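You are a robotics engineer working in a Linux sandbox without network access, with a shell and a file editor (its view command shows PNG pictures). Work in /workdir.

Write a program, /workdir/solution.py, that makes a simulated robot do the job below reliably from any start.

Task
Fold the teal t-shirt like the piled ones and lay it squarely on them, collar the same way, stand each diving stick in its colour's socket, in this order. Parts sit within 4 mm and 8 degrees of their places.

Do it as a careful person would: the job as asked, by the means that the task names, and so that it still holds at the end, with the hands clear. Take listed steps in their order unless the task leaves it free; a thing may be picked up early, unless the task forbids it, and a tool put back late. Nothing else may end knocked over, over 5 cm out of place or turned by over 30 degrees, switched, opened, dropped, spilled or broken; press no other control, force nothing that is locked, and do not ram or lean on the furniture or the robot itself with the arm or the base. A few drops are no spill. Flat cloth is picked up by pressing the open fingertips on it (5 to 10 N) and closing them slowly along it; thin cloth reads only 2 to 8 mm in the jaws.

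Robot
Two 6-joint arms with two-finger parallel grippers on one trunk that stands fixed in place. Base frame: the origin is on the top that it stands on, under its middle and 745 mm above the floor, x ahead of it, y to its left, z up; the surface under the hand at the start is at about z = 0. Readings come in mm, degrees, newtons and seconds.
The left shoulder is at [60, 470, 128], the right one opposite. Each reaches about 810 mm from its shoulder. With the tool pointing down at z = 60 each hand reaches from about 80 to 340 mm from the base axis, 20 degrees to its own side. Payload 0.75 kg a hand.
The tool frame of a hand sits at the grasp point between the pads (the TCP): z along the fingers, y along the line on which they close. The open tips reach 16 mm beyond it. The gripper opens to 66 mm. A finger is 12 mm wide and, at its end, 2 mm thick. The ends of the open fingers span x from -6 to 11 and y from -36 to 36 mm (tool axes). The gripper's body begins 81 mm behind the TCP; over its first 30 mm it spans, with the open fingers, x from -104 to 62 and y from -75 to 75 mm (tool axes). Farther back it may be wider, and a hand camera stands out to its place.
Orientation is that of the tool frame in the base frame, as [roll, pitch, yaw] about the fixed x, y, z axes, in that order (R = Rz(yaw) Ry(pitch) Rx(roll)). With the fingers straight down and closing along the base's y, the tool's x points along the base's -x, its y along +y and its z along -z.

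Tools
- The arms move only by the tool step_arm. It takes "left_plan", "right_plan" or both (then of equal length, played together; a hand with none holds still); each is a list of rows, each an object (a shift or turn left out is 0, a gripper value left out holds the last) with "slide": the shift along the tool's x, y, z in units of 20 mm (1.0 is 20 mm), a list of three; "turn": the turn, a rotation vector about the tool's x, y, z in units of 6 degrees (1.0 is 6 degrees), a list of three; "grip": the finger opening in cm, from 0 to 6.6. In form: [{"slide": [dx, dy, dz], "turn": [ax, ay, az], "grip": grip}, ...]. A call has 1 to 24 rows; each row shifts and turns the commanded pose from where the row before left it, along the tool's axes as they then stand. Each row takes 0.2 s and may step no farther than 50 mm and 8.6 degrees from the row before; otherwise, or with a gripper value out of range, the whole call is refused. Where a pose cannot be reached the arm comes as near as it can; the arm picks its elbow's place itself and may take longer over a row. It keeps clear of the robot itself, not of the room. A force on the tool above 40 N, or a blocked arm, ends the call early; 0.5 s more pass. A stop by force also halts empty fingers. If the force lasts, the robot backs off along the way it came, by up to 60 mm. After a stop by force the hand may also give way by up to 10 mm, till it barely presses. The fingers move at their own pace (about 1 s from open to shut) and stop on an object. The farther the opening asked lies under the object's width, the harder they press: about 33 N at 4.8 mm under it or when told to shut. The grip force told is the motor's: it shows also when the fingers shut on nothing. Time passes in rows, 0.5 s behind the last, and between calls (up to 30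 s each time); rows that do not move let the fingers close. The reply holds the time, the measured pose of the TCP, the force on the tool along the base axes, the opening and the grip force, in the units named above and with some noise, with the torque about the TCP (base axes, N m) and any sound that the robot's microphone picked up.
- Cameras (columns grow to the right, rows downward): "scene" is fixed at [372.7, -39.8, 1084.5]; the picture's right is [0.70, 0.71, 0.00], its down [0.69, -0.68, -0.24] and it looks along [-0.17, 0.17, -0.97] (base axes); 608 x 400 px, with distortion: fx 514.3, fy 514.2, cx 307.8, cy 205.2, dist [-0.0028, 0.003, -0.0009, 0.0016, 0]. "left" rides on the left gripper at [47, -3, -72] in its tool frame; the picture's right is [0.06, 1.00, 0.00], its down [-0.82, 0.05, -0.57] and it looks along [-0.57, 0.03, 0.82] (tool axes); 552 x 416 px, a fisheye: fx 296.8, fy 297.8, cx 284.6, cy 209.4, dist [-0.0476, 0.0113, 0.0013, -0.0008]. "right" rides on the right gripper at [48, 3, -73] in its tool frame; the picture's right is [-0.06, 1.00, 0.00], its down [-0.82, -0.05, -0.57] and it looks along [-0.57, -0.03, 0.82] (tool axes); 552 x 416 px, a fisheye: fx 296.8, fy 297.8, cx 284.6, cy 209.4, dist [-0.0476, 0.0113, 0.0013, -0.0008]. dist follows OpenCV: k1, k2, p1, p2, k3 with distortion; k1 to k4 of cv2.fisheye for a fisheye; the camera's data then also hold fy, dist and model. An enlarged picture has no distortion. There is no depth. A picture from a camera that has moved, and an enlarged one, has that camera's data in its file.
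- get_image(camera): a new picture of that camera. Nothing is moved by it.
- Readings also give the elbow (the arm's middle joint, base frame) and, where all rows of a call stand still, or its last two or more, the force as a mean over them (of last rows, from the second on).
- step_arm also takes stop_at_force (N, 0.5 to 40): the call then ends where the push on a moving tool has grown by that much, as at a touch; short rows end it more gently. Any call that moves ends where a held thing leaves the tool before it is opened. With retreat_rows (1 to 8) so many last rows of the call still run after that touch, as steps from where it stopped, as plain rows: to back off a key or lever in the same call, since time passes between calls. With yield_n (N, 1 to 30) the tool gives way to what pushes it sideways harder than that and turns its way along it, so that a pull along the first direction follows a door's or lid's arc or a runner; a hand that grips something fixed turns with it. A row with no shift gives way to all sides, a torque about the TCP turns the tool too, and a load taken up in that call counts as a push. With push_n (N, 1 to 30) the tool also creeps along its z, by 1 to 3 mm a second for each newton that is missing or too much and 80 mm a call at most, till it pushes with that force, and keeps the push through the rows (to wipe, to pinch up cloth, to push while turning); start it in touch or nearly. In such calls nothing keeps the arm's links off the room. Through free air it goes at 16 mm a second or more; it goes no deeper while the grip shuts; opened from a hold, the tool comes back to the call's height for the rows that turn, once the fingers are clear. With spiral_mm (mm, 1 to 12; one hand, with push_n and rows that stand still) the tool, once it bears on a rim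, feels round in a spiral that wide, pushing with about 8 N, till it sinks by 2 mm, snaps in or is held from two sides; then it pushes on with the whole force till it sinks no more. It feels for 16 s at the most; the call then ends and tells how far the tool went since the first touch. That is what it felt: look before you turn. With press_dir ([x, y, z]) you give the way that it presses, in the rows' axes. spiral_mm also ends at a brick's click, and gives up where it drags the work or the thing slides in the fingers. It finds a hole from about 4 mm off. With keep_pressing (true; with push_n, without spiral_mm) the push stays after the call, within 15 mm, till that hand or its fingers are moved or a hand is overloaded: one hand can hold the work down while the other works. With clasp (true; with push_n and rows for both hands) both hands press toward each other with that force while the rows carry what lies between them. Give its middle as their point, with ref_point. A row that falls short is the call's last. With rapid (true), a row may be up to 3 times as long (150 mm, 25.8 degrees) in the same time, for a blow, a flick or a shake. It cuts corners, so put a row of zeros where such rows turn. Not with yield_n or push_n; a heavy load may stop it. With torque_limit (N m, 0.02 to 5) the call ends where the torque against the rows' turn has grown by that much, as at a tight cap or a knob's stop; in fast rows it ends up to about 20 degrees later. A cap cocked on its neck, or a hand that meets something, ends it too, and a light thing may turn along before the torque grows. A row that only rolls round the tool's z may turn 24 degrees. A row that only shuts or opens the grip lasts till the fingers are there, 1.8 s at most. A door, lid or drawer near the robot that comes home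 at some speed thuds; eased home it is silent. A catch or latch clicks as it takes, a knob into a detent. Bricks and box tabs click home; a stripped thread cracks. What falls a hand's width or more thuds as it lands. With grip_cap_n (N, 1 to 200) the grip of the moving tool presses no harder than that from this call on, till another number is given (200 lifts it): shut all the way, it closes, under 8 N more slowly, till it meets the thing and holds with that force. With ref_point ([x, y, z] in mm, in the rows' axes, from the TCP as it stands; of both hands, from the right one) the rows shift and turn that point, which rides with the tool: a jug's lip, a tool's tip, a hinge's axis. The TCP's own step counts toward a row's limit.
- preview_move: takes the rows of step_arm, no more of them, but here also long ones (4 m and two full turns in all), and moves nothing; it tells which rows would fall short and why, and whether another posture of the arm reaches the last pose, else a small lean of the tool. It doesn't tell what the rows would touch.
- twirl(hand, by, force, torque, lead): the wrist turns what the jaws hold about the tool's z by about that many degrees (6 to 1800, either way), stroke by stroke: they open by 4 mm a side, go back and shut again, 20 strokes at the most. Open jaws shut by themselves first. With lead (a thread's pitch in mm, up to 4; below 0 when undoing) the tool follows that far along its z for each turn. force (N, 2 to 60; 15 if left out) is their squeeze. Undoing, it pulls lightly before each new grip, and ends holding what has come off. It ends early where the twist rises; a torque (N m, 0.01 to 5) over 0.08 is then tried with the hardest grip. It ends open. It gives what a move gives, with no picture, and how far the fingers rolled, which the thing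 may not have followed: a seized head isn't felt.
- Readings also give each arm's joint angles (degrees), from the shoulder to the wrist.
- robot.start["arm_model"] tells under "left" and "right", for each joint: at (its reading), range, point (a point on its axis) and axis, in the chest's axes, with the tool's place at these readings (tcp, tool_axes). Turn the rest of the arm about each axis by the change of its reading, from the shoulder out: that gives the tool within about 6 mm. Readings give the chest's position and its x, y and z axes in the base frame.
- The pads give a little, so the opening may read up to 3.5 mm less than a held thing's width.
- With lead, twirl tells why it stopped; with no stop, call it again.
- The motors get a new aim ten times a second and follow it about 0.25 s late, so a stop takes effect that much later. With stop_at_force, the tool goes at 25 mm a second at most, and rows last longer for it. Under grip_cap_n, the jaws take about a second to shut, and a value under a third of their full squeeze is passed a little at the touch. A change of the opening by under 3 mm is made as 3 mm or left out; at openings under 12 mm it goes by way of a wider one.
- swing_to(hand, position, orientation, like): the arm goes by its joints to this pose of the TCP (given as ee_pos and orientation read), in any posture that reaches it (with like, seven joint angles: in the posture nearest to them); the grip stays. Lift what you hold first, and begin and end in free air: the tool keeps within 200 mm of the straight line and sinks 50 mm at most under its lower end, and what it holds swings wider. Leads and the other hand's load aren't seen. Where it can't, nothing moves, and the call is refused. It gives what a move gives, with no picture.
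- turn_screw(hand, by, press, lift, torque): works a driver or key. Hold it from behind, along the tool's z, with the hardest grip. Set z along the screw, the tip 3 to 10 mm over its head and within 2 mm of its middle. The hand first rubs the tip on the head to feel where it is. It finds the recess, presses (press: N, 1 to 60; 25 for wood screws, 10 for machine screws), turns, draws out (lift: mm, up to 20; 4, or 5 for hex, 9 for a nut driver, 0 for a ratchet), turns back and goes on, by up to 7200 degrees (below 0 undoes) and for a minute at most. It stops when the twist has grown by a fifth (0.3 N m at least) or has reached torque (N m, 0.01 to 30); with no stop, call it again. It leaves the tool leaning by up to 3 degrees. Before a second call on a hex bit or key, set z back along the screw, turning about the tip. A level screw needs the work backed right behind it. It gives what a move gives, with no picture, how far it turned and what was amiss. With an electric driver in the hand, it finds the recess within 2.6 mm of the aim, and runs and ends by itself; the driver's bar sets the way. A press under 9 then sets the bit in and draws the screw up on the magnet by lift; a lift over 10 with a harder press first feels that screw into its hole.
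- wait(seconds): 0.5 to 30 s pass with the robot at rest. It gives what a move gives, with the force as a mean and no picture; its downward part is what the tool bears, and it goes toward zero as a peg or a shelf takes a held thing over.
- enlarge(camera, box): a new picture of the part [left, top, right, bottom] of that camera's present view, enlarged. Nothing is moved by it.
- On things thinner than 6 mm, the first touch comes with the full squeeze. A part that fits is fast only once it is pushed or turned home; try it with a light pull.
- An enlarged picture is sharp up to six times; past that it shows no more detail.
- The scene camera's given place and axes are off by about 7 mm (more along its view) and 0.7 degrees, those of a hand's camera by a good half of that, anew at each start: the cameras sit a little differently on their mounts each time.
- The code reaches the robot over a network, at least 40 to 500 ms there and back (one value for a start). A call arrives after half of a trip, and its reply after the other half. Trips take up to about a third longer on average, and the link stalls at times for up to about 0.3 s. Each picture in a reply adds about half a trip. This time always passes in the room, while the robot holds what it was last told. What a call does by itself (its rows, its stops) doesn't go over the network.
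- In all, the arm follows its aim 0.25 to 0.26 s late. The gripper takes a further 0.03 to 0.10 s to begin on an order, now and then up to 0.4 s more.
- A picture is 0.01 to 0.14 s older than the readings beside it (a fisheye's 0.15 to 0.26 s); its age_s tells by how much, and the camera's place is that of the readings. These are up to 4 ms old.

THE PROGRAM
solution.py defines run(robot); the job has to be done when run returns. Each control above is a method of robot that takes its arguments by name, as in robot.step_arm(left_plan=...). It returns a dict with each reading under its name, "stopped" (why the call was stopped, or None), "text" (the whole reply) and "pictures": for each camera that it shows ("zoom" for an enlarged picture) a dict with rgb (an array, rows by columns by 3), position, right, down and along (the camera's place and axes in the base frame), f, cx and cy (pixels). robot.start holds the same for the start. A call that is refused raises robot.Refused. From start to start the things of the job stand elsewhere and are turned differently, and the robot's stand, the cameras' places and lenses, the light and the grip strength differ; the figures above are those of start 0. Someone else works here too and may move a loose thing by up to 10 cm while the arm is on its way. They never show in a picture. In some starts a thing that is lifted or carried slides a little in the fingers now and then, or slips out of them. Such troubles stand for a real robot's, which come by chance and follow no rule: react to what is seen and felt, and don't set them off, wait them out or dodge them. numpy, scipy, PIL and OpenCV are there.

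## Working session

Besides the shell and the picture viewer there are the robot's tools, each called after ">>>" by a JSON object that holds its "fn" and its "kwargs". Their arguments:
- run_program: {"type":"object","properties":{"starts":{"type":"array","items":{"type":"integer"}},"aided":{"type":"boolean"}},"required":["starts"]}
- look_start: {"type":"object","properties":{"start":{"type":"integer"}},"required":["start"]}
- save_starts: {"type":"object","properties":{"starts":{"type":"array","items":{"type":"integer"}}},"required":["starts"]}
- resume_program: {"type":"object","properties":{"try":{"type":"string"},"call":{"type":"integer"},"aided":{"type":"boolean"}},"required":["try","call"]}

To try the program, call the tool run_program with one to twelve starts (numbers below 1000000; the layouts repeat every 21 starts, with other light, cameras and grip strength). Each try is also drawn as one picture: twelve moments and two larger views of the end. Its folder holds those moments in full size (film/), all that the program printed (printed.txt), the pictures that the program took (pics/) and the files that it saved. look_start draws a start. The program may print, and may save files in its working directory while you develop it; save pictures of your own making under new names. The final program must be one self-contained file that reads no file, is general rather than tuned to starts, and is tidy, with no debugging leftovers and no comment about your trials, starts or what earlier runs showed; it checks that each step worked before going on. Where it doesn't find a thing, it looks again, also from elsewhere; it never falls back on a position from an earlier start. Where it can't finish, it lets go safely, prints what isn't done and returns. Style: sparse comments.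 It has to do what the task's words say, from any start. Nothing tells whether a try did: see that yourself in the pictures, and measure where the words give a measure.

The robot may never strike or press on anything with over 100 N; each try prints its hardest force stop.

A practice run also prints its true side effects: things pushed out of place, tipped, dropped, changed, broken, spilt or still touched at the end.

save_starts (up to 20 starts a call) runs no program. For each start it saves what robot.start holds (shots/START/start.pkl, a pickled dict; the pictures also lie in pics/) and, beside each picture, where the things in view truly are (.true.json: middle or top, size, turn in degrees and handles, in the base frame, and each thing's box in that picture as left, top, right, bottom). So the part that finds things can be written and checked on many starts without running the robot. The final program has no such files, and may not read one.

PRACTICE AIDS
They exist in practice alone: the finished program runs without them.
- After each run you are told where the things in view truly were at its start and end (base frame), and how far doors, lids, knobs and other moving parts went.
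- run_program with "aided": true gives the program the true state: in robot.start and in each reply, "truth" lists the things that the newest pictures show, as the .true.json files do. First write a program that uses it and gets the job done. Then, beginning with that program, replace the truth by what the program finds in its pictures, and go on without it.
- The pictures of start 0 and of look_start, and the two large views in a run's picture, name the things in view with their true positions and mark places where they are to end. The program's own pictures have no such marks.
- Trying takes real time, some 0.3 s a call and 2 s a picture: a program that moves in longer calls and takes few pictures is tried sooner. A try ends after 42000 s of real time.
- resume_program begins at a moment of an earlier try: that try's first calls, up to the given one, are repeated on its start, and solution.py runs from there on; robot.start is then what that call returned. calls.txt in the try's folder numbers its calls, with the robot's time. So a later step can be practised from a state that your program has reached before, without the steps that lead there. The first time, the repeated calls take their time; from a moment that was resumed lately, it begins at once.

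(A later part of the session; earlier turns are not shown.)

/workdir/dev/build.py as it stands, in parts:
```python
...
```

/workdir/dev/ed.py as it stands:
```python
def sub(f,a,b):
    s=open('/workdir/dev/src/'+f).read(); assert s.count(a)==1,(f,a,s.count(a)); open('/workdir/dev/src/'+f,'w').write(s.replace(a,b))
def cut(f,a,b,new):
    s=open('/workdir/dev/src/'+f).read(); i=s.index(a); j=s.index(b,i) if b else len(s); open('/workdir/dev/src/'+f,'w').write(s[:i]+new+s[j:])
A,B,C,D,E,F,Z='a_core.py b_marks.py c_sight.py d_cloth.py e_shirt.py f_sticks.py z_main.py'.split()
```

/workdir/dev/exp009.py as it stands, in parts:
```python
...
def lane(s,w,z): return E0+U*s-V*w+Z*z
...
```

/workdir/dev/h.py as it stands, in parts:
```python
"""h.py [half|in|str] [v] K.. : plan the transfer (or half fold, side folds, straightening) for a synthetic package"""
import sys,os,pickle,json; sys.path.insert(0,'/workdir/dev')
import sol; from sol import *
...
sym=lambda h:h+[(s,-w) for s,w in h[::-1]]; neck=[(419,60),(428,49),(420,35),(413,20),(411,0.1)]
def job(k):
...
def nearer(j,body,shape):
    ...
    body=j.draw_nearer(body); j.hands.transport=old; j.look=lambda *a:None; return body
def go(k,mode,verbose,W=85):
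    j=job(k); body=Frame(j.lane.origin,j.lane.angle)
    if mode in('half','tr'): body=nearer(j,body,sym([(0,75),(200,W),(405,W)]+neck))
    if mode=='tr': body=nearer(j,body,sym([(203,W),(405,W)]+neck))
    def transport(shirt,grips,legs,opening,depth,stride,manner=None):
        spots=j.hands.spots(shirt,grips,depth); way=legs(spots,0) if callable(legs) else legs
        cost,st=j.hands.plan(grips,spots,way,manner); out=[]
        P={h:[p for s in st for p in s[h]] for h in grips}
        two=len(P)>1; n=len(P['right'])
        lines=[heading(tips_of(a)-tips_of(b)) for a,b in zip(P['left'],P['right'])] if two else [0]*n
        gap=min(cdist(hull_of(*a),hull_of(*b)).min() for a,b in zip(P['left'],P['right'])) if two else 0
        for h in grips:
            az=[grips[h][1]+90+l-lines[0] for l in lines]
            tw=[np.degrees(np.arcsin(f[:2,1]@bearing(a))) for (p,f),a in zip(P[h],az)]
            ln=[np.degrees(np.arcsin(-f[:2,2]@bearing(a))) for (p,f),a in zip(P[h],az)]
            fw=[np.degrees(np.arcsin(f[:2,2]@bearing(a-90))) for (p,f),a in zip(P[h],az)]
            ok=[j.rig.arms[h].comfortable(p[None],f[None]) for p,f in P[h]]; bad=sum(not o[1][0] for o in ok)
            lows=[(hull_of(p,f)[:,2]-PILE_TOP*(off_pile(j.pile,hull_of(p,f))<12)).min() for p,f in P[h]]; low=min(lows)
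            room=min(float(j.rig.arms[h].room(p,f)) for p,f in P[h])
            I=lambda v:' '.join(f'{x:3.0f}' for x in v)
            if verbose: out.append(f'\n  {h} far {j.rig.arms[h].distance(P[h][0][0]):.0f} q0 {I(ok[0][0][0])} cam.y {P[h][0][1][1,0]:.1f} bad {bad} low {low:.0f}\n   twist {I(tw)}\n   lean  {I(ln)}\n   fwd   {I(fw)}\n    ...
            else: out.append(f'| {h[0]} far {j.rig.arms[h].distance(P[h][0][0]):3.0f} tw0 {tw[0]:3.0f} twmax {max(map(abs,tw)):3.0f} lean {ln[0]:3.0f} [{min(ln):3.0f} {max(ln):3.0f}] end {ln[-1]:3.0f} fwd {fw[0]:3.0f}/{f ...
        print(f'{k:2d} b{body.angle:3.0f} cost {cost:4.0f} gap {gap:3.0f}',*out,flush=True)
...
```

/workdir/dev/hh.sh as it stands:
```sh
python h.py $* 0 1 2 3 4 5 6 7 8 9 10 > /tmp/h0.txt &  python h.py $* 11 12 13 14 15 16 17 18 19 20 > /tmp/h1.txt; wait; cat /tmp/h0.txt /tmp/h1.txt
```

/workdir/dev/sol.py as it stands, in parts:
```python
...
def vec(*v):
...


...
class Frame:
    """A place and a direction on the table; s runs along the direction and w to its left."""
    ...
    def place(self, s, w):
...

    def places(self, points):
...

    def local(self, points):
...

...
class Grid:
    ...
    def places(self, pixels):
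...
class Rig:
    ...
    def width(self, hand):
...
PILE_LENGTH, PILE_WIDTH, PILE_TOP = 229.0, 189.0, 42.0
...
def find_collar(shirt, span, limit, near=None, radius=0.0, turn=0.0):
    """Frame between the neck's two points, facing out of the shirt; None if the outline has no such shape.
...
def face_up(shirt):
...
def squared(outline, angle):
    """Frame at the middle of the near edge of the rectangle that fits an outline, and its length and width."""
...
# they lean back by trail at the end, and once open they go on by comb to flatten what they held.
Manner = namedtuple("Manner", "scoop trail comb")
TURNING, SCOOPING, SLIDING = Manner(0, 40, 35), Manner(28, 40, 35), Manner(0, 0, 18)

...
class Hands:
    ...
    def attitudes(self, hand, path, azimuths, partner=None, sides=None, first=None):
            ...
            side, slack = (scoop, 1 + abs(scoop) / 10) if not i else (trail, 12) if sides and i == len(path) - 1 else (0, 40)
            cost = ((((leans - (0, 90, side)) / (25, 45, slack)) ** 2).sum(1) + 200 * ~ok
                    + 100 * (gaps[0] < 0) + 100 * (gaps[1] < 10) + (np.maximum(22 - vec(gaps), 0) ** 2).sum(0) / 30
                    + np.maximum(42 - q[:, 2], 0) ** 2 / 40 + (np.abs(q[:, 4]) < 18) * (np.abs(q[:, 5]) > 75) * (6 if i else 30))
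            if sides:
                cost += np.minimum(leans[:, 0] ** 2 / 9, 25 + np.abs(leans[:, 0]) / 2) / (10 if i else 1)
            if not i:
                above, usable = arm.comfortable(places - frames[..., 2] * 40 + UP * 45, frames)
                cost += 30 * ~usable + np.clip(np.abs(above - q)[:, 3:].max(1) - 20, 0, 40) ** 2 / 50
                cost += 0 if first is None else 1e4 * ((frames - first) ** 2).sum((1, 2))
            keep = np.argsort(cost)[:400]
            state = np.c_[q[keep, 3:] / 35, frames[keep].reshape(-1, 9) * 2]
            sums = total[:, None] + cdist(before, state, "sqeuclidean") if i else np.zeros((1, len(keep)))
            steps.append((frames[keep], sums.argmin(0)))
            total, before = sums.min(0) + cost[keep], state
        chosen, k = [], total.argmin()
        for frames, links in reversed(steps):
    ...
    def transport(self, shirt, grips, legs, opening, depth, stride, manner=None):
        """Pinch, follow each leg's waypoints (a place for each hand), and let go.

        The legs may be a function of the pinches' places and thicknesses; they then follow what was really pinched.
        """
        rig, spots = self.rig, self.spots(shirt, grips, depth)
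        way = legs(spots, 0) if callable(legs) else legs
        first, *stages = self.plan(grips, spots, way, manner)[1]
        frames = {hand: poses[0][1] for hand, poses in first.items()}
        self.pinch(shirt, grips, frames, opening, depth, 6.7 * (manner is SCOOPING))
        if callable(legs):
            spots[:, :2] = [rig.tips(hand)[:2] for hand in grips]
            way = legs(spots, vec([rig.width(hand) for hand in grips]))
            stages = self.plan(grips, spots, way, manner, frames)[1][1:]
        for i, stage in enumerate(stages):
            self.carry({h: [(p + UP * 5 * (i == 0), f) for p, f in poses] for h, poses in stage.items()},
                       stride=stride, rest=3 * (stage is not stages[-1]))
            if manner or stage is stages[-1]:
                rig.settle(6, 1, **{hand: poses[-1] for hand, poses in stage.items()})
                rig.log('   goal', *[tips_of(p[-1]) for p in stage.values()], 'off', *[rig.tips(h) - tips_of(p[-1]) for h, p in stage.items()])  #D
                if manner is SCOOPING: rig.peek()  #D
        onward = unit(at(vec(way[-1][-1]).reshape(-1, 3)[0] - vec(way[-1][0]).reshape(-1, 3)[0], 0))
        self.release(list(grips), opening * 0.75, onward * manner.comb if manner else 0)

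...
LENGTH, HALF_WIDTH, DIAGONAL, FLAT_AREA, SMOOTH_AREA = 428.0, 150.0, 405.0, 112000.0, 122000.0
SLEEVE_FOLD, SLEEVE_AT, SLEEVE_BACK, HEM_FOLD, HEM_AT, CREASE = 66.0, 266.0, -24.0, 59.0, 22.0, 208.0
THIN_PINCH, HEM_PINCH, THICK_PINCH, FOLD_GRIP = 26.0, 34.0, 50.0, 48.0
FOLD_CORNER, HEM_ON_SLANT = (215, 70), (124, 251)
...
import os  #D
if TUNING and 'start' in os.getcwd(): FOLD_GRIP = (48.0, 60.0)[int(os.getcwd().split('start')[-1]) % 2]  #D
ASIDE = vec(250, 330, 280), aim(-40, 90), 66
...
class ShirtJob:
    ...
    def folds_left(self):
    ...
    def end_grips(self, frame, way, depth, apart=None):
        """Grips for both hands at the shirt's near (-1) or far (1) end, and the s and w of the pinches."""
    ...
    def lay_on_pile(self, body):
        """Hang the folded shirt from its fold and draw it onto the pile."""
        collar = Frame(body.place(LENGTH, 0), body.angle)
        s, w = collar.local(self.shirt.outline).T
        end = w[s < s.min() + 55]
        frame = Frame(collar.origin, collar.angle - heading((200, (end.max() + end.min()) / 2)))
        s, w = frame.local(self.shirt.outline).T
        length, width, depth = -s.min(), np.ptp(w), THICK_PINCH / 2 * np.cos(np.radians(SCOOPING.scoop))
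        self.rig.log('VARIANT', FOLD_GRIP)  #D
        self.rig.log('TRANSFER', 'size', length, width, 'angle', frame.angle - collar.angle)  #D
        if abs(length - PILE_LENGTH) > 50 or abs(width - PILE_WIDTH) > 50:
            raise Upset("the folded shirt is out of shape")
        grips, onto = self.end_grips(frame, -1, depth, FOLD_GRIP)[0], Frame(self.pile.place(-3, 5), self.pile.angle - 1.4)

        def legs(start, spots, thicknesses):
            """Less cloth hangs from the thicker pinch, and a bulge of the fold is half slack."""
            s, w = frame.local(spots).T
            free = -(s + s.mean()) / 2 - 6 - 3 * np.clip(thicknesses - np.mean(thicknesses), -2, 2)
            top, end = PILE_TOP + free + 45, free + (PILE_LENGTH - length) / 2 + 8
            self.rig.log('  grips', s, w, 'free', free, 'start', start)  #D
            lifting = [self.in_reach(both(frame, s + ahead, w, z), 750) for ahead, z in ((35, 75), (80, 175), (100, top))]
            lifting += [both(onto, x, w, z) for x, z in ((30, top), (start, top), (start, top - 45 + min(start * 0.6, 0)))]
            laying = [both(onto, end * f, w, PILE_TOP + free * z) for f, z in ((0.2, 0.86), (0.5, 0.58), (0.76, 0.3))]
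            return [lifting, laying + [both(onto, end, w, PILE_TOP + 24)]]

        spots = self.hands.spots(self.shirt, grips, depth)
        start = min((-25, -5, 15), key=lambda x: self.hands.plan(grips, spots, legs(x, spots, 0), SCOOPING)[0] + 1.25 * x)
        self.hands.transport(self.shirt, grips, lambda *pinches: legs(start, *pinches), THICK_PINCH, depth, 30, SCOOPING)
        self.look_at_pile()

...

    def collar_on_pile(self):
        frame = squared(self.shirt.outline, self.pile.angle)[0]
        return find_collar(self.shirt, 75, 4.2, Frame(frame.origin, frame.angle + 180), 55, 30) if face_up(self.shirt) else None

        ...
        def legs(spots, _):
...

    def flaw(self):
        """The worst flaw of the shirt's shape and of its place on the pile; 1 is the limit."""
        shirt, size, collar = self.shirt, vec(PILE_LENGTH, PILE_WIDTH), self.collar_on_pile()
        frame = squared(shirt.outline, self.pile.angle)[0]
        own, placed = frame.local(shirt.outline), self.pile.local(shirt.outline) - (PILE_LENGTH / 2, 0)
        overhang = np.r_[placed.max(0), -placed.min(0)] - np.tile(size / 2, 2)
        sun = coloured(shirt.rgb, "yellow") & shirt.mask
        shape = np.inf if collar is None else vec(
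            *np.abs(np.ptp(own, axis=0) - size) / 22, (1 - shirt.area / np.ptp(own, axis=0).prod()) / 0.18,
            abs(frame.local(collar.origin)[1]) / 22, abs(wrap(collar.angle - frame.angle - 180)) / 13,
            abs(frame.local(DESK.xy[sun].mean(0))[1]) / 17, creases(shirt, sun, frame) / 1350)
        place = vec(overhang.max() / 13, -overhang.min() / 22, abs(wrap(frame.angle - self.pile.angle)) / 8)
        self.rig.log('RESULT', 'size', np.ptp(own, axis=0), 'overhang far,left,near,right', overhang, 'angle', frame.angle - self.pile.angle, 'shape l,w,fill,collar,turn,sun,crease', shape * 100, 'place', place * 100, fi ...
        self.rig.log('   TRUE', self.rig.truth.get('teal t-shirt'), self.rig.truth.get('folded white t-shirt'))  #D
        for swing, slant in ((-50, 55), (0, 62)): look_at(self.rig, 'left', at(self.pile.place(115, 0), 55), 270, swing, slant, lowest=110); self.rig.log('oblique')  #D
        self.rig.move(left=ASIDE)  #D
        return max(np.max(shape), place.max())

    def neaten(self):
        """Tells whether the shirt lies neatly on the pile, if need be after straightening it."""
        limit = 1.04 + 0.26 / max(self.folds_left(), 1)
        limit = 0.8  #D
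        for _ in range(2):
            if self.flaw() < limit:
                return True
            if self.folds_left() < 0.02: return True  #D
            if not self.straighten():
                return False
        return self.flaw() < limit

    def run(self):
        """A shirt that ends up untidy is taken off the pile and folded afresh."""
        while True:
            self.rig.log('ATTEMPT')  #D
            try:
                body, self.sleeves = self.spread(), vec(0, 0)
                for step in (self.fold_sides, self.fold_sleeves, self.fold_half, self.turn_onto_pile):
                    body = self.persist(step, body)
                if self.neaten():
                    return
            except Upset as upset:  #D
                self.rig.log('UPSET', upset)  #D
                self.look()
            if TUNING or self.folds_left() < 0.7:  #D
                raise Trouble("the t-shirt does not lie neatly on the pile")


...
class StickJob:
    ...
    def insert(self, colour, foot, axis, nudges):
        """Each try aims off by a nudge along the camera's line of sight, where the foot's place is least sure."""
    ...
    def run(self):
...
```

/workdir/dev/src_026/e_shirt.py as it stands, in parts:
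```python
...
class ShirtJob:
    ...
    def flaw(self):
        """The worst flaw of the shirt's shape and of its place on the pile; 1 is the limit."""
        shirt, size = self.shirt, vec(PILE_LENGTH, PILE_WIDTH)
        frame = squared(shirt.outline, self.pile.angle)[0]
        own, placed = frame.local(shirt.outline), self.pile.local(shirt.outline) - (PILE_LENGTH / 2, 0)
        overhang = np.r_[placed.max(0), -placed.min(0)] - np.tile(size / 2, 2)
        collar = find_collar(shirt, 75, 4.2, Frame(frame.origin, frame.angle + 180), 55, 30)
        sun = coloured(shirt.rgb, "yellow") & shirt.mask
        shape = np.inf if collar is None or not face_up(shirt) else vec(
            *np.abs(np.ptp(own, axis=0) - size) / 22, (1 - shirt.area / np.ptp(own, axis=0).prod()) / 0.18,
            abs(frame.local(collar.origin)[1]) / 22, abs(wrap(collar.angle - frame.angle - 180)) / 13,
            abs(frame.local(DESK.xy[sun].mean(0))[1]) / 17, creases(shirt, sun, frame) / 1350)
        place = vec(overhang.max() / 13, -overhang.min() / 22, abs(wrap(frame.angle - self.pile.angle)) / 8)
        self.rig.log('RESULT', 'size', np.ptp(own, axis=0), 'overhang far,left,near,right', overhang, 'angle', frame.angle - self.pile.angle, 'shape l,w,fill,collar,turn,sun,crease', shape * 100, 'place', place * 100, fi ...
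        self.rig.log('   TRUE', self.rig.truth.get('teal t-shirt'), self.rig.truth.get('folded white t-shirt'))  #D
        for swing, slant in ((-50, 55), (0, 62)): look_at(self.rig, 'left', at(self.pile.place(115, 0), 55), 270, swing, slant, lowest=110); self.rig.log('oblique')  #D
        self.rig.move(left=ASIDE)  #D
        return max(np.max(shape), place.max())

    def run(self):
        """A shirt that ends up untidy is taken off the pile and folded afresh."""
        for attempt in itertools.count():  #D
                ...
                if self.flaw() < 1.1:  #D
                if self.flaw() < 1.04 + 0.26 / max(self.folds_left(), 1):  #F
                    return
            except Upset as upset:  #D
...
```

View /tmp/a.png

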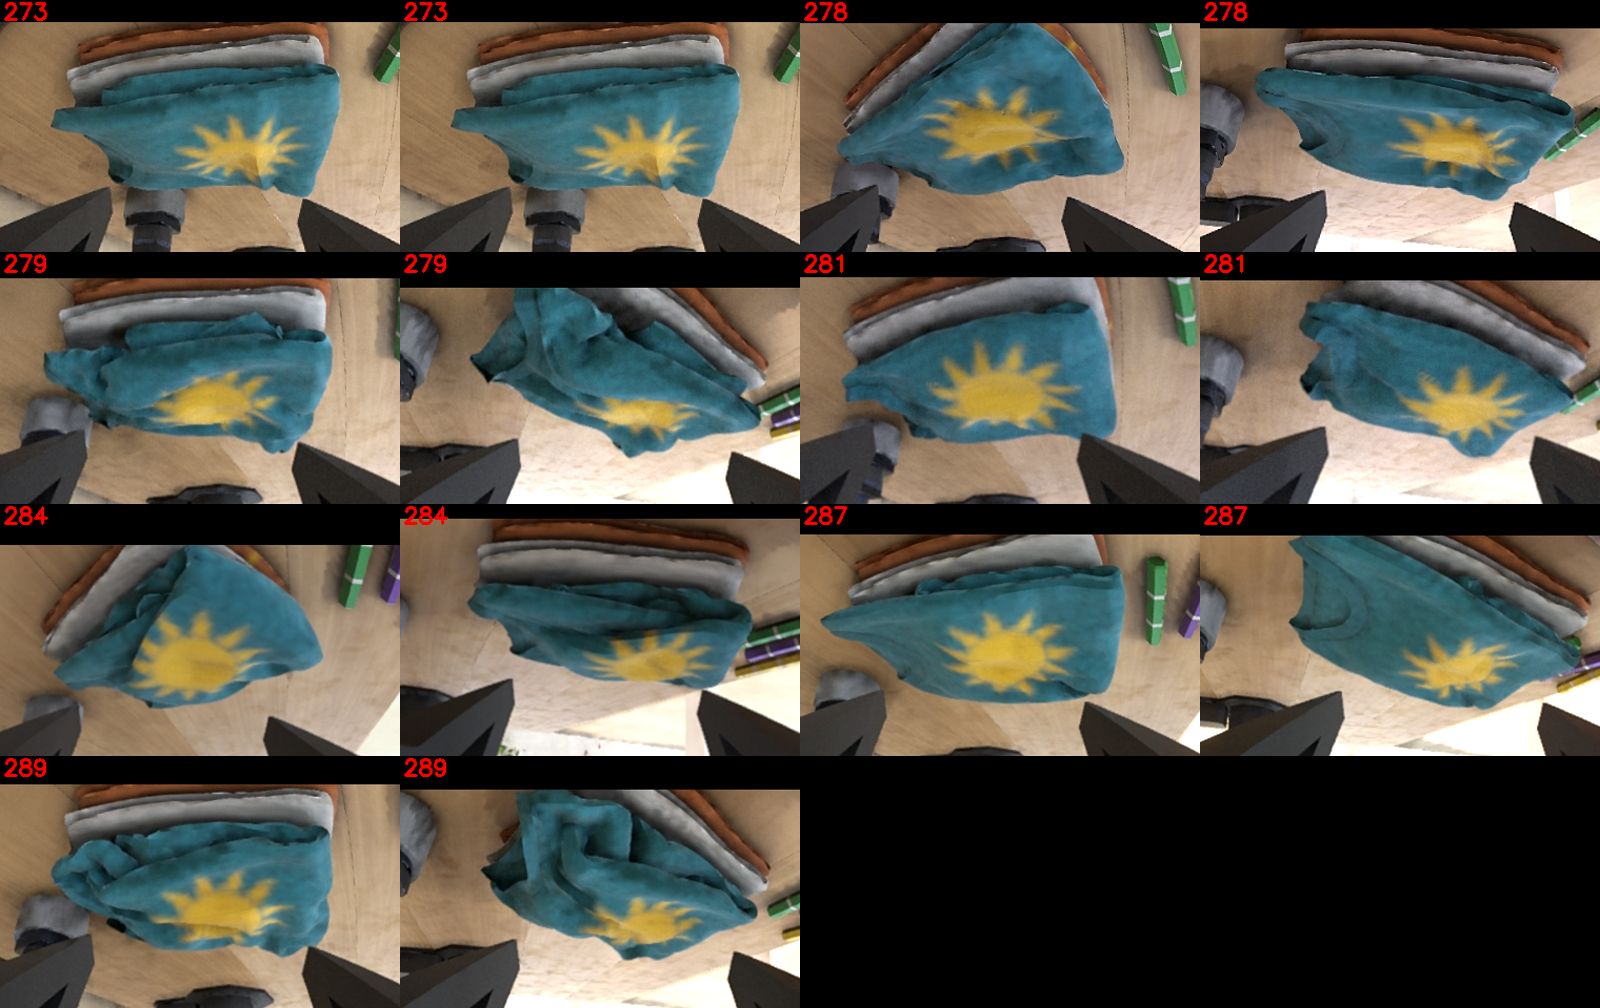

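```bash
cd /workdir/dev; python - <<'EOF'
from ed import *
cut(E,'    def collar_on_pile(self):','    def flaw(self):','')
sub(E,'''        shirt, size, collar = self.shirt, vec(PILE_LENGTH, PILE_WIDTH), self.collar_on_pile()
        frame = squared(shirt.outline, self.pile.angle)[0]
''','''        shirt, size = self.shirt, vec(PILE_LENGTH, PILE_WIDTH)
        frame = squared(shirt.outline, self.pile.angle)[0]
        collar = find_collar(shirt, 75, 4.2, Frame(frame.origin, frame.angle + 180), 55, 30) if face_up(shirt) else None
''')
cut(E,'    def neaten(self):','    def run(self):','')
sub(E,'''                if self.neaten():
''','''                if self.flaw() < 1.04 + 0.26 / max(self.folds_left(), 1):
''')
cut(E,'        grips, onto = self.end_grips(frame','        def legs(start','''        grips, onto = self.end_grips(frame, -1, depth, FOLD_GRIP)[0], Frame(self.pile.place(-3, 2), self.pile.angle + 1.2)

''')
cut(E,'        def legs(start, spots, thicknesses):','            top, end = PILE_TOP','''        def legs(start, spots):
            s, w = frame.local(spots).T
            free = -s - 6
''')
sub(E,"legs(x, spots, 0), SCOOPING)","legs(x, spots), SCOOPING)")
sub(E,"lambda *pinches: legs(start, *pinches)","lambda pinched: legs(start, pinched)")
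sub(D,"The legs may be a function of the pinches' places and thicknesses; they then follow what was really pinched.","The legs may be a function of the pinches' places; they then follow what was really pinched.")
sub(D,"legs(spots, 0) if","legs(spots) if")
sub(D,"legs(spots, vec([rig.width(hand) for hand in grips]))","legs(spots)")
sub(D,'''Manner = namedtuple("Manner", "scoop trail comb")
TURNING, SCOOPING, SLIDING = Manner(0, 40, 35), Manner(28, 40, 35), Manner(0, 0, 18)''','''Manner = namedtuple("Manner", "scoop trail comb")
TURNING, SCOOPING = Manner(0, 40, 35), Manner(28, 40, 35)''')
sub(D,"""                cost += 30 * ~usable + np.clip(""","""                cost += 35 * (np.minimum(np.abs(above), np.abs(q))[:, 4] < 15)
                cost += 30 * ~usable + np.clip(""")
sub(E,"66.0, 266.0, -24.0, 59.0, 22.0, 208.0","79.0, 266.0, -24.0, 72.0, 22.0, 208.0")
sub(E,"26.0, 34.0, 50.0, 48.0","26.0, 34.0, 50.0, 58.0")
sub(E,"FOLD_GRIP = (48.0, 60.0)[int(os.getcwd().split('start')[-1]) % 2]","SLEEVE_FOLD, HEM_FOLD = ((76.0, 69.0), (82.0, 75.0))[int(os.getcwd().split('start')[-1]) % 2]")
sub(E,"'VARIANT', FOLD_GRIP","'VARIANT', SLEEVE_FOLD")
EOF
python build.py; sed -i 's/way=legs(spots,0) if/way=legs(spots) if/; s/def go(k,mode,verbose,W=85)/def go(k,mode,verbose,W=92)/' h.py
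sed -i 's/ room {room:3.0f}/ room {room:3.0f} q4 {ok[0][0][0][4]:3.0f}/' h.py
cat > t_geo.py <<'EOF'
import sys; sys.path.insert(0,'/workdir/dev')
from h import *
ims=[]
for k in map(int,sys.argv[1:]):
    j=job(k); im=np.full((700,1000,3),255,np.uint8); P=lambda p:(int(500-p[1]),int(640-p[0]))
    def poly(ps,c): cv2.polylines(im,[np.array([P(p) for p in ps])],True,c,2)
    poly(j.pile.places([(0,-94),(0,94),(229,94),(229,-94)]),(0,0,255))
    for s in j.sticks[1::3]: cv2.circle(im,P(s),12,(0,160,0),2)
    body=Frame(j.lane.origin,j.lane.angle); poly(body.places(sym([(0,150),(248,150),(239,192),(338,230),(375,150)]+neck)),(200,200,200))
    sh=sym([(0,82),(200,92),(405,92)]+neck); body=nearer(j,body,sh); poly(body.places(sh),(255,150,0))
    sh=sym([(203,92),(405,92)]+neck); body=nearer(j,body,sh); poly(body.places(sh),(255,0,0))
    for r in(680,708,746): cv2.circle(im,P(j.left.shoulder),r,(150,0,150),1)
    cv2.circle(im,P(j.right.shoulder),62,(0,0,0),2); cv2.circle(im,P(j.right.shoulder),150,(0,0,0),1); cv2.circle(im,P((0,0)),48,(0,0,0),2); cv2.line(im,P((j.edge,-600)),P((j.edge,600)),(0,0,0),1); cv2.putText(im,str(k),(320,40),0,1.2,(0,0,0),2)
    ims.append(im[:,300:])
cv2.imwrite('/tmp/a.png',np.vstack([np.hstack(ims[i:i+3]) for i in range(0,len(ims),3)]))
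EOF
python t_geo.py 2 9 10 12 1 16; sh hh.sh
```

```text
 0 b  0 cost   54 gap  23 | l far 620 tw0   0 twmax   0 lean  28 [ 28  46] end  28 fwd  26/-26 bad 0 low  24 room  47 q4  28 | r far 359 tw0  -8 twmax   8 lean -30 [-34 -28] end -28 fwd  14/-35 bad 0 low  31 room  32 q4  20
 1 b  6 cost   54 gap  25 | l far 667 tw0   0 twmax   0 lean  20 [ 20  52] end  28 fwd  28/-26 bad 0 low  11 room  59 q4  53 | r far 379 tw0   0 twmax   8 lean -10 [-20 -10] end -10 fwd  20/-29 bad 0 low  38 room  26 q4  25
 2 b  8 cost  176 gap  31 | l far 709 tw0   0 twmax   0 lean  34 [ 34  60] end  34 fwd  16/-24 bad 0 low  -3 room  43 q4  45 | r far 318 tw0   0 twmax   0 lean -34 [-34 -34] end -34 fwd  16/-24 bad 0 low  28 room  56 q4  35
 3 b  0 cost   45 gap  36 | l far 665 tw0   0 twmax   0 lean  28 [ 28  46] end  28 fwd  26/-26 bad 0 low  24 room  86 q4  35 | r far 351 tw0   0 twmax   7 lean -10 [-35 -10] end -20 fwd  20/-28 bad 0 low  38 room  42 q4  24
 4 b  0 cost   46 gap  36 | l far 634 tw0   0 twmax   0 lean  28 [ 28  40] end  28 fwd  26/-26 bad 0 low  24 room 109 q4  30 | r far 360 tw0   0 twmax   8 lean -10 [-35 -10] end -24 fwd  20/-25 bad 0 low  38 room  31 q4  26
 5 b 24 cost   33 gap  47 | l far 649 tw0   0 twmax   0 lean  28 [ 28  46] end  28 fwd  26/-26 bad 0 low  24 room  54 q4  54 | r far 389 tw0   0 twmax   0 lean -20 [-50 -20] end -50 fwd  28/-19 bad 0 low  28 room  35 q4  21
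 6 b 18 cost   55 gap  22 | l far 710 tw0   0 twmax   0 lean  34 [ 28  70] end  28 fwd  24/-26 bad 0 low  15 room  92 q4  51 | r far 370 tw0   0 twmax   0 lean -28 [-34 -28] end -28 fwd  18/-35 bad 0 low  31 room  39 q4  39
 7 b  0 cost   47 gap  23 | l far 661 tw0   0 twmax   6 lean  28 [ 28  46] end  28 fwd  18/-26 bad 0 low  18 room 118 q4  40 | r far 360 tw0   0 twmax   0 lean -28 [-28 -28] end -28 fwd  18/-26 bad 0 low  31 room  34 q4  18
 8 b  0 cost   41 gap  36 | l far 634 tw0   0 twmax   0 lean  28 [ 28  40] end  28 fwd  26/-26 bad 0 low  24 room 132 q4  30 | r far 360 tw0   0 twmax   8 lean -10 [-35 -10] end -35 fwd  20/-24 bad 0 low  38 room  28 q4  26
 9 b  9 cost   65 gap  22 | l far 676 tw0   0 twmax   0 lean  28 [ 28  60] end  28 fwd   9/-26 bad 0 low  11 room  29 q4  52 | r far 318 tw0  -0 twmax   0 lean -28 [-28 -28] end -28 fwd  18/-26 bad 0 low  31 room  46 q4  27
10 b 15 cost  170 gap  51 | l far 698 tw0   0 twmax   0 lean  34 [ 28  60] end  28 fwd  16/-35 bad 0 low  -3 room  30 q4  46 | r far 336 tw0   0 twmax   0 lean -20 [-20 -20] end -20 fwd  19/-28 bad 0 low  35 room 156 q4  28
11 b  0 cost   52 gap  36 | l far 634 tw0   0 twmax   0 lean  28 [ 28  40] end  28 fwd  26/-26 bad 0 low  24 room  79 q4  30 | r far 360 tw0   0 twmax  28 lean -10 [-51 -10] end -51 fwd  20/ 11 bad 0 low  29 room  58 q4  26
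12 b 13 cost  177 gap  49 | l far 702 tw0   0 twmax   0 lean  34 [ 28  70] end  28 fwd  16/-35 bad 0 low  -3 room  26 q4  45 | r far 347 tw0   0 twmax   0 lean -20 [-20 -20] end -20 fwd  19/-28 bad 0 low  35 room 139 q4  28
13 b  0 cost   58 gap  24 | l far 634 tw0   0 twmax   0 lean  28 [ 28  40] end  28 fwd  26/-26 bad 0 low  24 room 106 q4  30 | r far 356 tw0   0 twmax   0 lean -34 [-34 -28] end -28 fwd  16/-35 bad 0 low  28 room  32 q4  20
14 b  0 cost   39 gap  36 | l far 647 tw0   0 twmax   0 lean  28 [ 28  46] end  28 fwd  26/-26 bad 0 low  24 room 129 q4  31 | r far 363 tw0   0 twmax   8 lean -10 [-35 -10] end -35 fwd  20/-24 bad 0 low  38 room  30 q4  25
15 b  0 cost   39 gap  36 | l far 633 tw0   0 twmax   0 lean  28 [ 28  40] end  28 fwd  26/-26 bad 0 low  24 room 144 q4  30 | r far 360 tw0   0 twmax   8 lean -10 [-39 -10] end -39 fwd  20/-19 bad 0 low  38 room  37 q4  26
16 b  7 cost   63 gap  11 | l far 670 tw0  -7 twmax   7 lean  24 [ 24  60] end  28 fwd  25/-26 bad 0 low  11 room  77 q4  53 | r far 311 tw0   0 twmax   0 lean -28 [-28 -28] end -28 fwd  18/-35 bad 0 low  31 room  36 q4  25
17 b  0 cost   76 gap  23 | l far 615 tw0   0 twmax   0 lean  28 [ 28  40] end  28 fwd  26/-26 bad 0 low  24 room  34 q4  28 | r far 350 tw0  -8 twmax   8 lean -30 [-34 -27] end -34 fwd  14/-32 bad 0 low  31 room  18 q4  19
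18 b 24 cost   53 gap  22 | l far 679 tw0   0 twmax   0 lean  34 [ 28  52] end  28 fwd  24/-26 bad 0 low  21 room 114 q4  50 | r far 383 tw0  -0 twmax   0 lean -28 [-34 -28] end -28 fwd  18/-35 bad 0 low  31 room  36 q4  41
19 b 24 cost   35 gap  47 | l far 688 tw0   0 twmax   0 lean  34 [ 28  60] end  28 fwd  24/-26 bad 0 low  21 room  28 q4  52 | r far 376 tw0   0 twmax   7 lean -20 [-24 -20] end -24 fwd  28/-25 bad 0 low  28 room  66 q4  26
20 b  0 cost   54 gap  36 | l far 615 tw0   0 twmax   0 lean  28 [ 28  40] end  28 fwd  26/-26 bad 0 low  24 room  42 q4  28 | r far 353 tw0   0 twmax   8 lean -10 [-53 -10] end -53 fwd  20/-12 bad 0 low  23 room  26 q4  26
```

View /tmp/a.png

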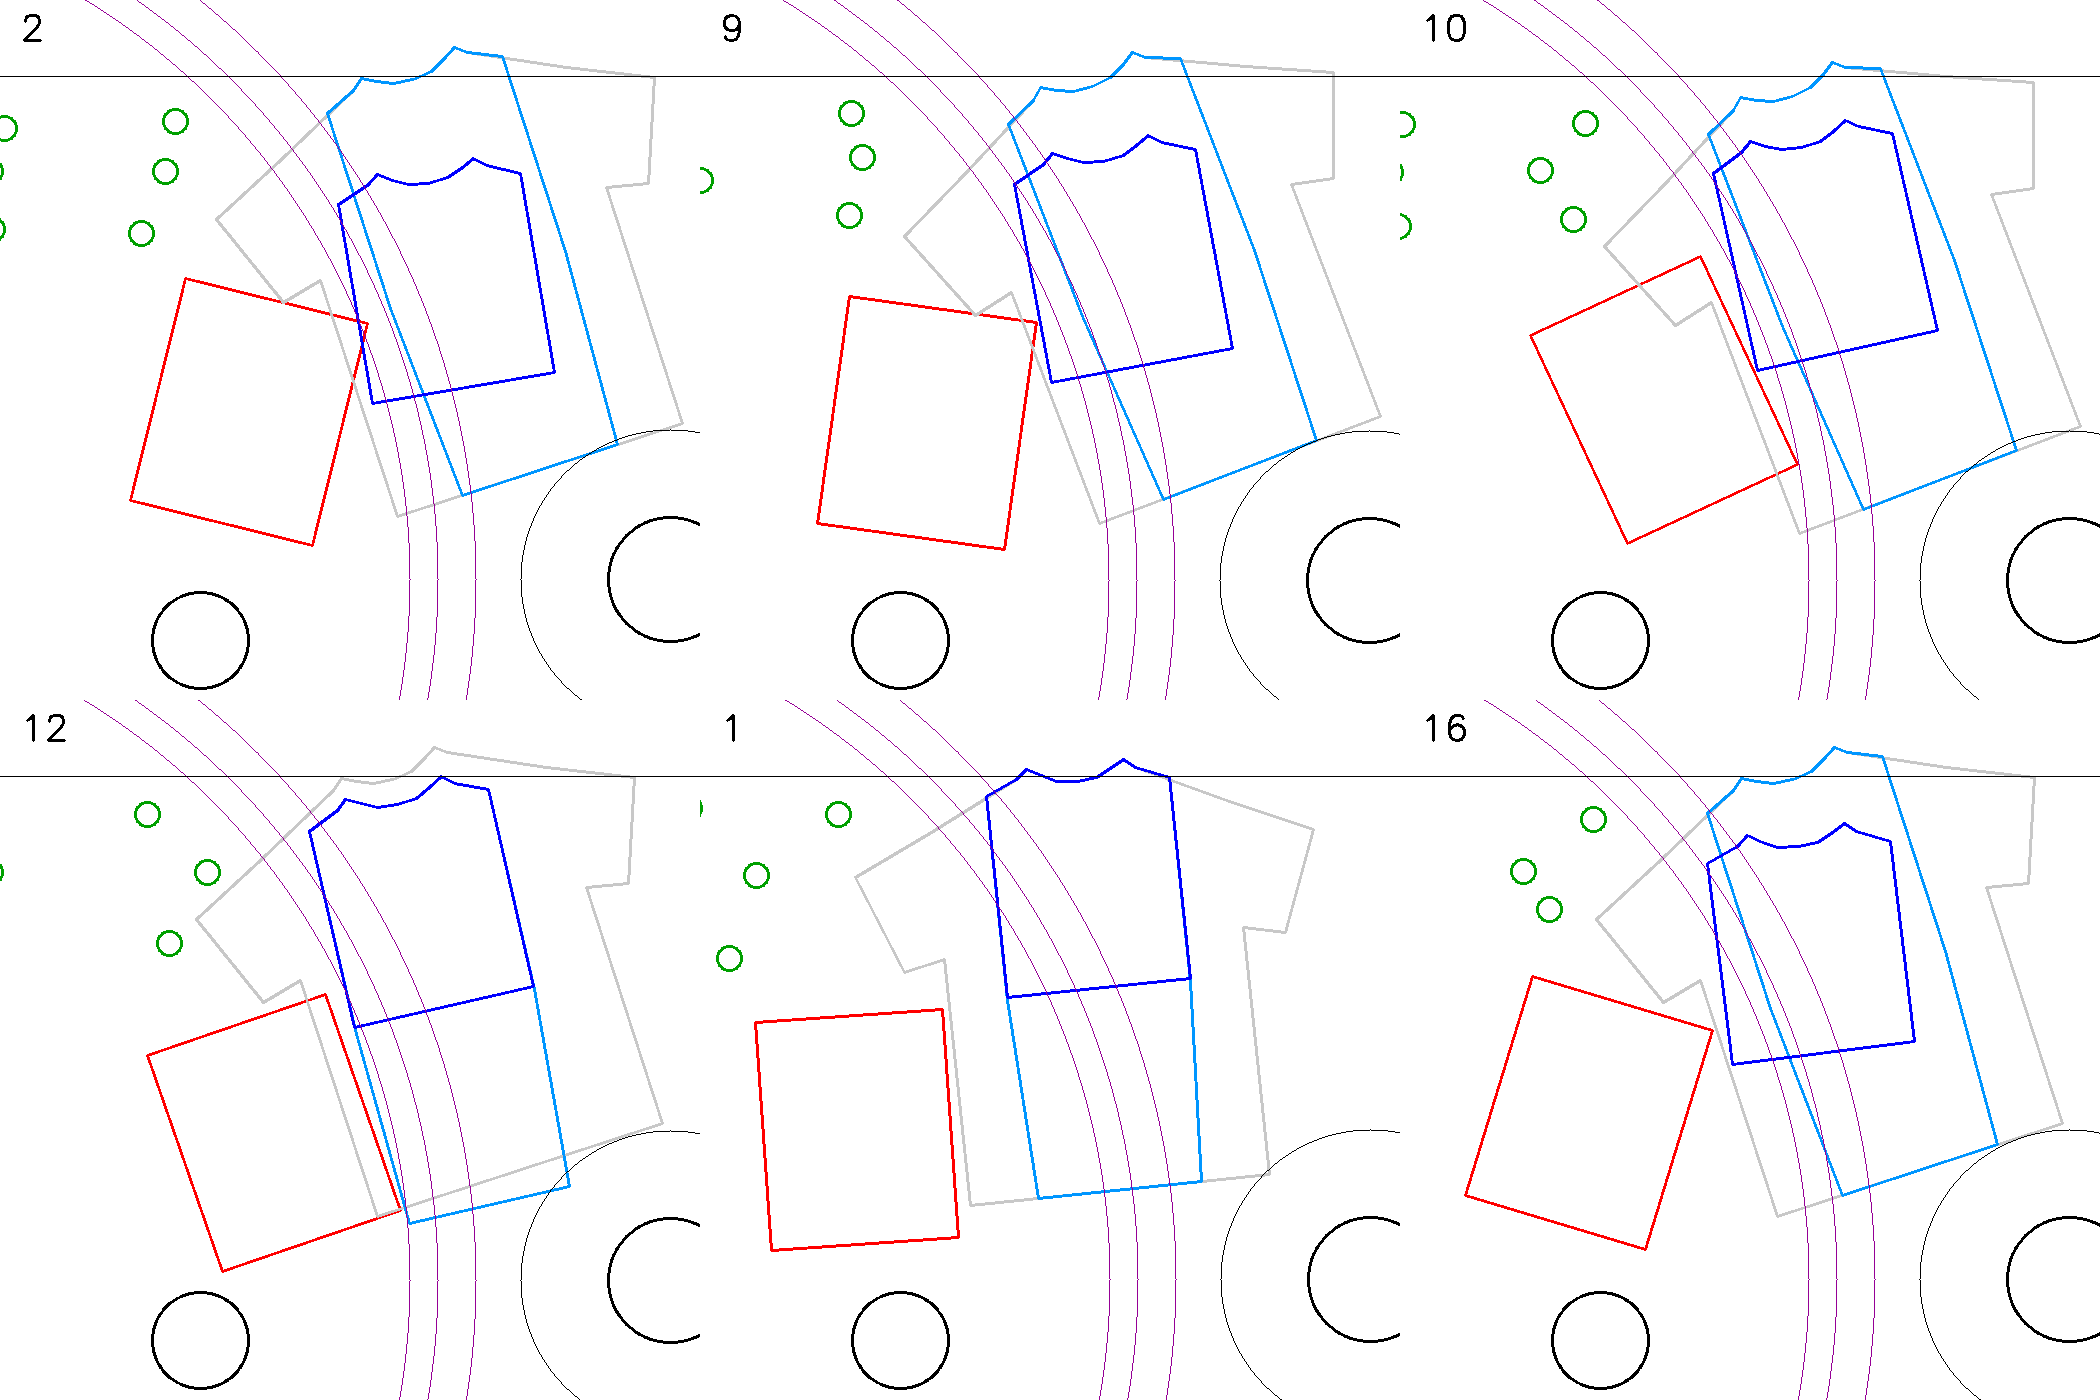

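```bash
cd /workdir/runs; f(){ grep -B$3 "^\[$2 .*SHORT" 027_start$1/log.txt | sed -e 's/left_orientation[^]]*\]//; s/right_orientation[^]]*\]//; s/[a-z]*_wrist_torque[^]]*\]//g; s/[a-z]*_elbow[^]]*\]//g; s/left joints allow.*//' | cut -c1-800; echo; }; f 273 88 6; f 290 152 9; f 292 131 5
```

```text
[84 t=159.0 r=697]    want left [127.3, -175.3, 5.1] at [125.2, -176.8, 11.6]
[85 t=161.7 r=725] shut l:[133, -178, 5] F[0, 1, 10] w2.1 g22.2 
[85 t=161.7 r=725]    want right [322.0, -369.3, 2.0] at [323.0, -367.6, 3.0]
[86 t=164.3 r=759] shut r:[323, -369, 2] F[4, 1, 12] w8.4 g2.8 
[87 t=165.2 r=773] shut again r:[323, -369, 2] F[3, 2, 11] w8.4 g3.3 
[88 t=167.2 r=800] STOP l:[144, -153, 79] F[0, -7, 1] w2.1 g21.6 r:[333, -355, 99] F[-1, 0, 0] w0.0 g7.9 stopped in row 4 (right hand): the held thing left the tool; the commanded pose is now the measured one
[88 t=167.2 r=800] SHORT 0 25 [[-430.0, -146.0, -349.0], [-226.0, -57.0, -336.0]] t: 167.2 left_ee_pos: [143.9, -144.6, 93.5]  left_contact_force: [-0.1, -6.9, 0.9]  left_width: 2.1 left_grasp_force: 21.6 left_joint angles: [82.5, 49.1, 0.0, 39.7, -0.9, 75.3, 10.4]  right_ee_pos: [339.4, -354.4, 115.9]  right_contact_force: [-1.1, 0.5, -0.5]  right_width: 0.0 right_grasp_force: 7.9 right_joint angles: [25.0, -6.1, 0.0, 119.2, -4.2, 67.3, -109.5]  

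[144 t=269.3 r=1637] HALF [26.0, 43.5] [65.6, -21.6] to [373.0, 355.5] shift -15.7
[144 t=269.3 r=1638]   plan left cost 104.5 far 570 twist,lean,fwd [-50, 28, -33] [29, 47, 18]
[144 t=269.3 r=1638]   plan right cost 20.9 far 284 twist,lean,fwd [0, -40, 0] [0, -28, -35]
[146 t=273.1 r=1642]   hover right [3.8, 13.8, -5.6] edge off 5.6 shift [-5.7, 0.0]
[148 t=277.4 r=1646]   hover left [50.1, 68.8, -96.3] edge off -4.0 shift [1.2, -4.9]
[149 t=279.1 r=1654]    want left [87.2, -104.4, 8.5] at [86.4, -104.0, 10.0]
[150 t=281.7 r=1701] shut l:[90, -111, 6] F[2, -1, 9] w2.9 g33.3 
[150 t=281.7 r=1701]    want right [88.7, -188.0, 7.8] at [90.4, -184.5, 12.3]
[151 t=284.3 r=1758] shut r:[89, -183, 10] F[0, -1, 15] w4.9 g11.3 
[152 t=285.7 r=1785] SHORT 0 22 [[-327.0, 38.0, -18.0], [-293.0, 45.0, -14.0]] t: 285.7 left_ee_pos: [105.4, -93.1, 25.9]  left_contact_force: [5.1, -15.1, -2.3]  left_width: 2.7 left_grasp_force: 33.3 left_joint angles: [71.1, 39.3, 0.0, 84.7, 62.6, 51.6, -88.8]  right_ee_pos: [95.0, -193.1, 31.9]  right_contact_force: [0.0, 3.0, -1.7]  right_width: 4.0 right_grasp_force: 33.3 right_joint angles: [78.5, -14.3, 0.0, 160.2, -47.2, -8.1, 45.7]  right hand out of reach, approached as far as the arm can: row 3 (row 3: the arm can't take that pose from this posture; short by 5.0 mm and 1.0 degrees) 

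[125 t=253.5 r=1521]    want right [336.0, -67.0, 8.5] at [334.7, -66.5, 7.6]
[126 t=256.2 r=1555] shut r:[335, -66, 8] F[0, 0, 10] w3.9 g4.5 
[127 t=258.0 r=1582] shut anew r:[335, -66, 8] F[0, -1, 10] w2.7 g22.1 
[128 t=262.4 r=1652] carried r:[418, -296, 44] F[2, 0, 4] w2.4 g22.0 
[129 t=263.6 r=1671]    goal [426.2, -316.8, 20.0] off [-7.8, 20.0, 24.0]
[131 t=266.0 r=1702] SHORT 0 5 [[22.0, 41.0, -104.0]] t: 266.0 left_ee_pos: [244.5, 345.3, 277.8]  left_contact_force: [0.2, -1.1, 0.0]  left_width: 66.0 left_grasp_force: 0.0 left_joint angles: [31.3, -23.9, 0.0, 104.2, 3.1, 101.5, -7.9]  right_ee_pos: [408.5, -305.9, 56.5]  right_contact_force: [3.3, 0.6, -1.0]  right_width: 19.5 right_grasp_force: 0.1 right_joint angles: [24.2, -1.2, 0.0, 137.2, 18.8, 6.1, -174.6]  right hand out of reach, approached as far as the arm can: row 1 (row 1: joint 6 at its end (1 is at the shoulder); short by 21.0 mm and 1.0 degrees) right joints allow a turn about the tool's z of: [360.0, 0.0] chest position: [0.0, 0.1, 127.9] chest axes: [[1.0, 0.0, 0.0], [0.0, 1.0, 0.0], [0.0, 0.0, 1.0]]
```

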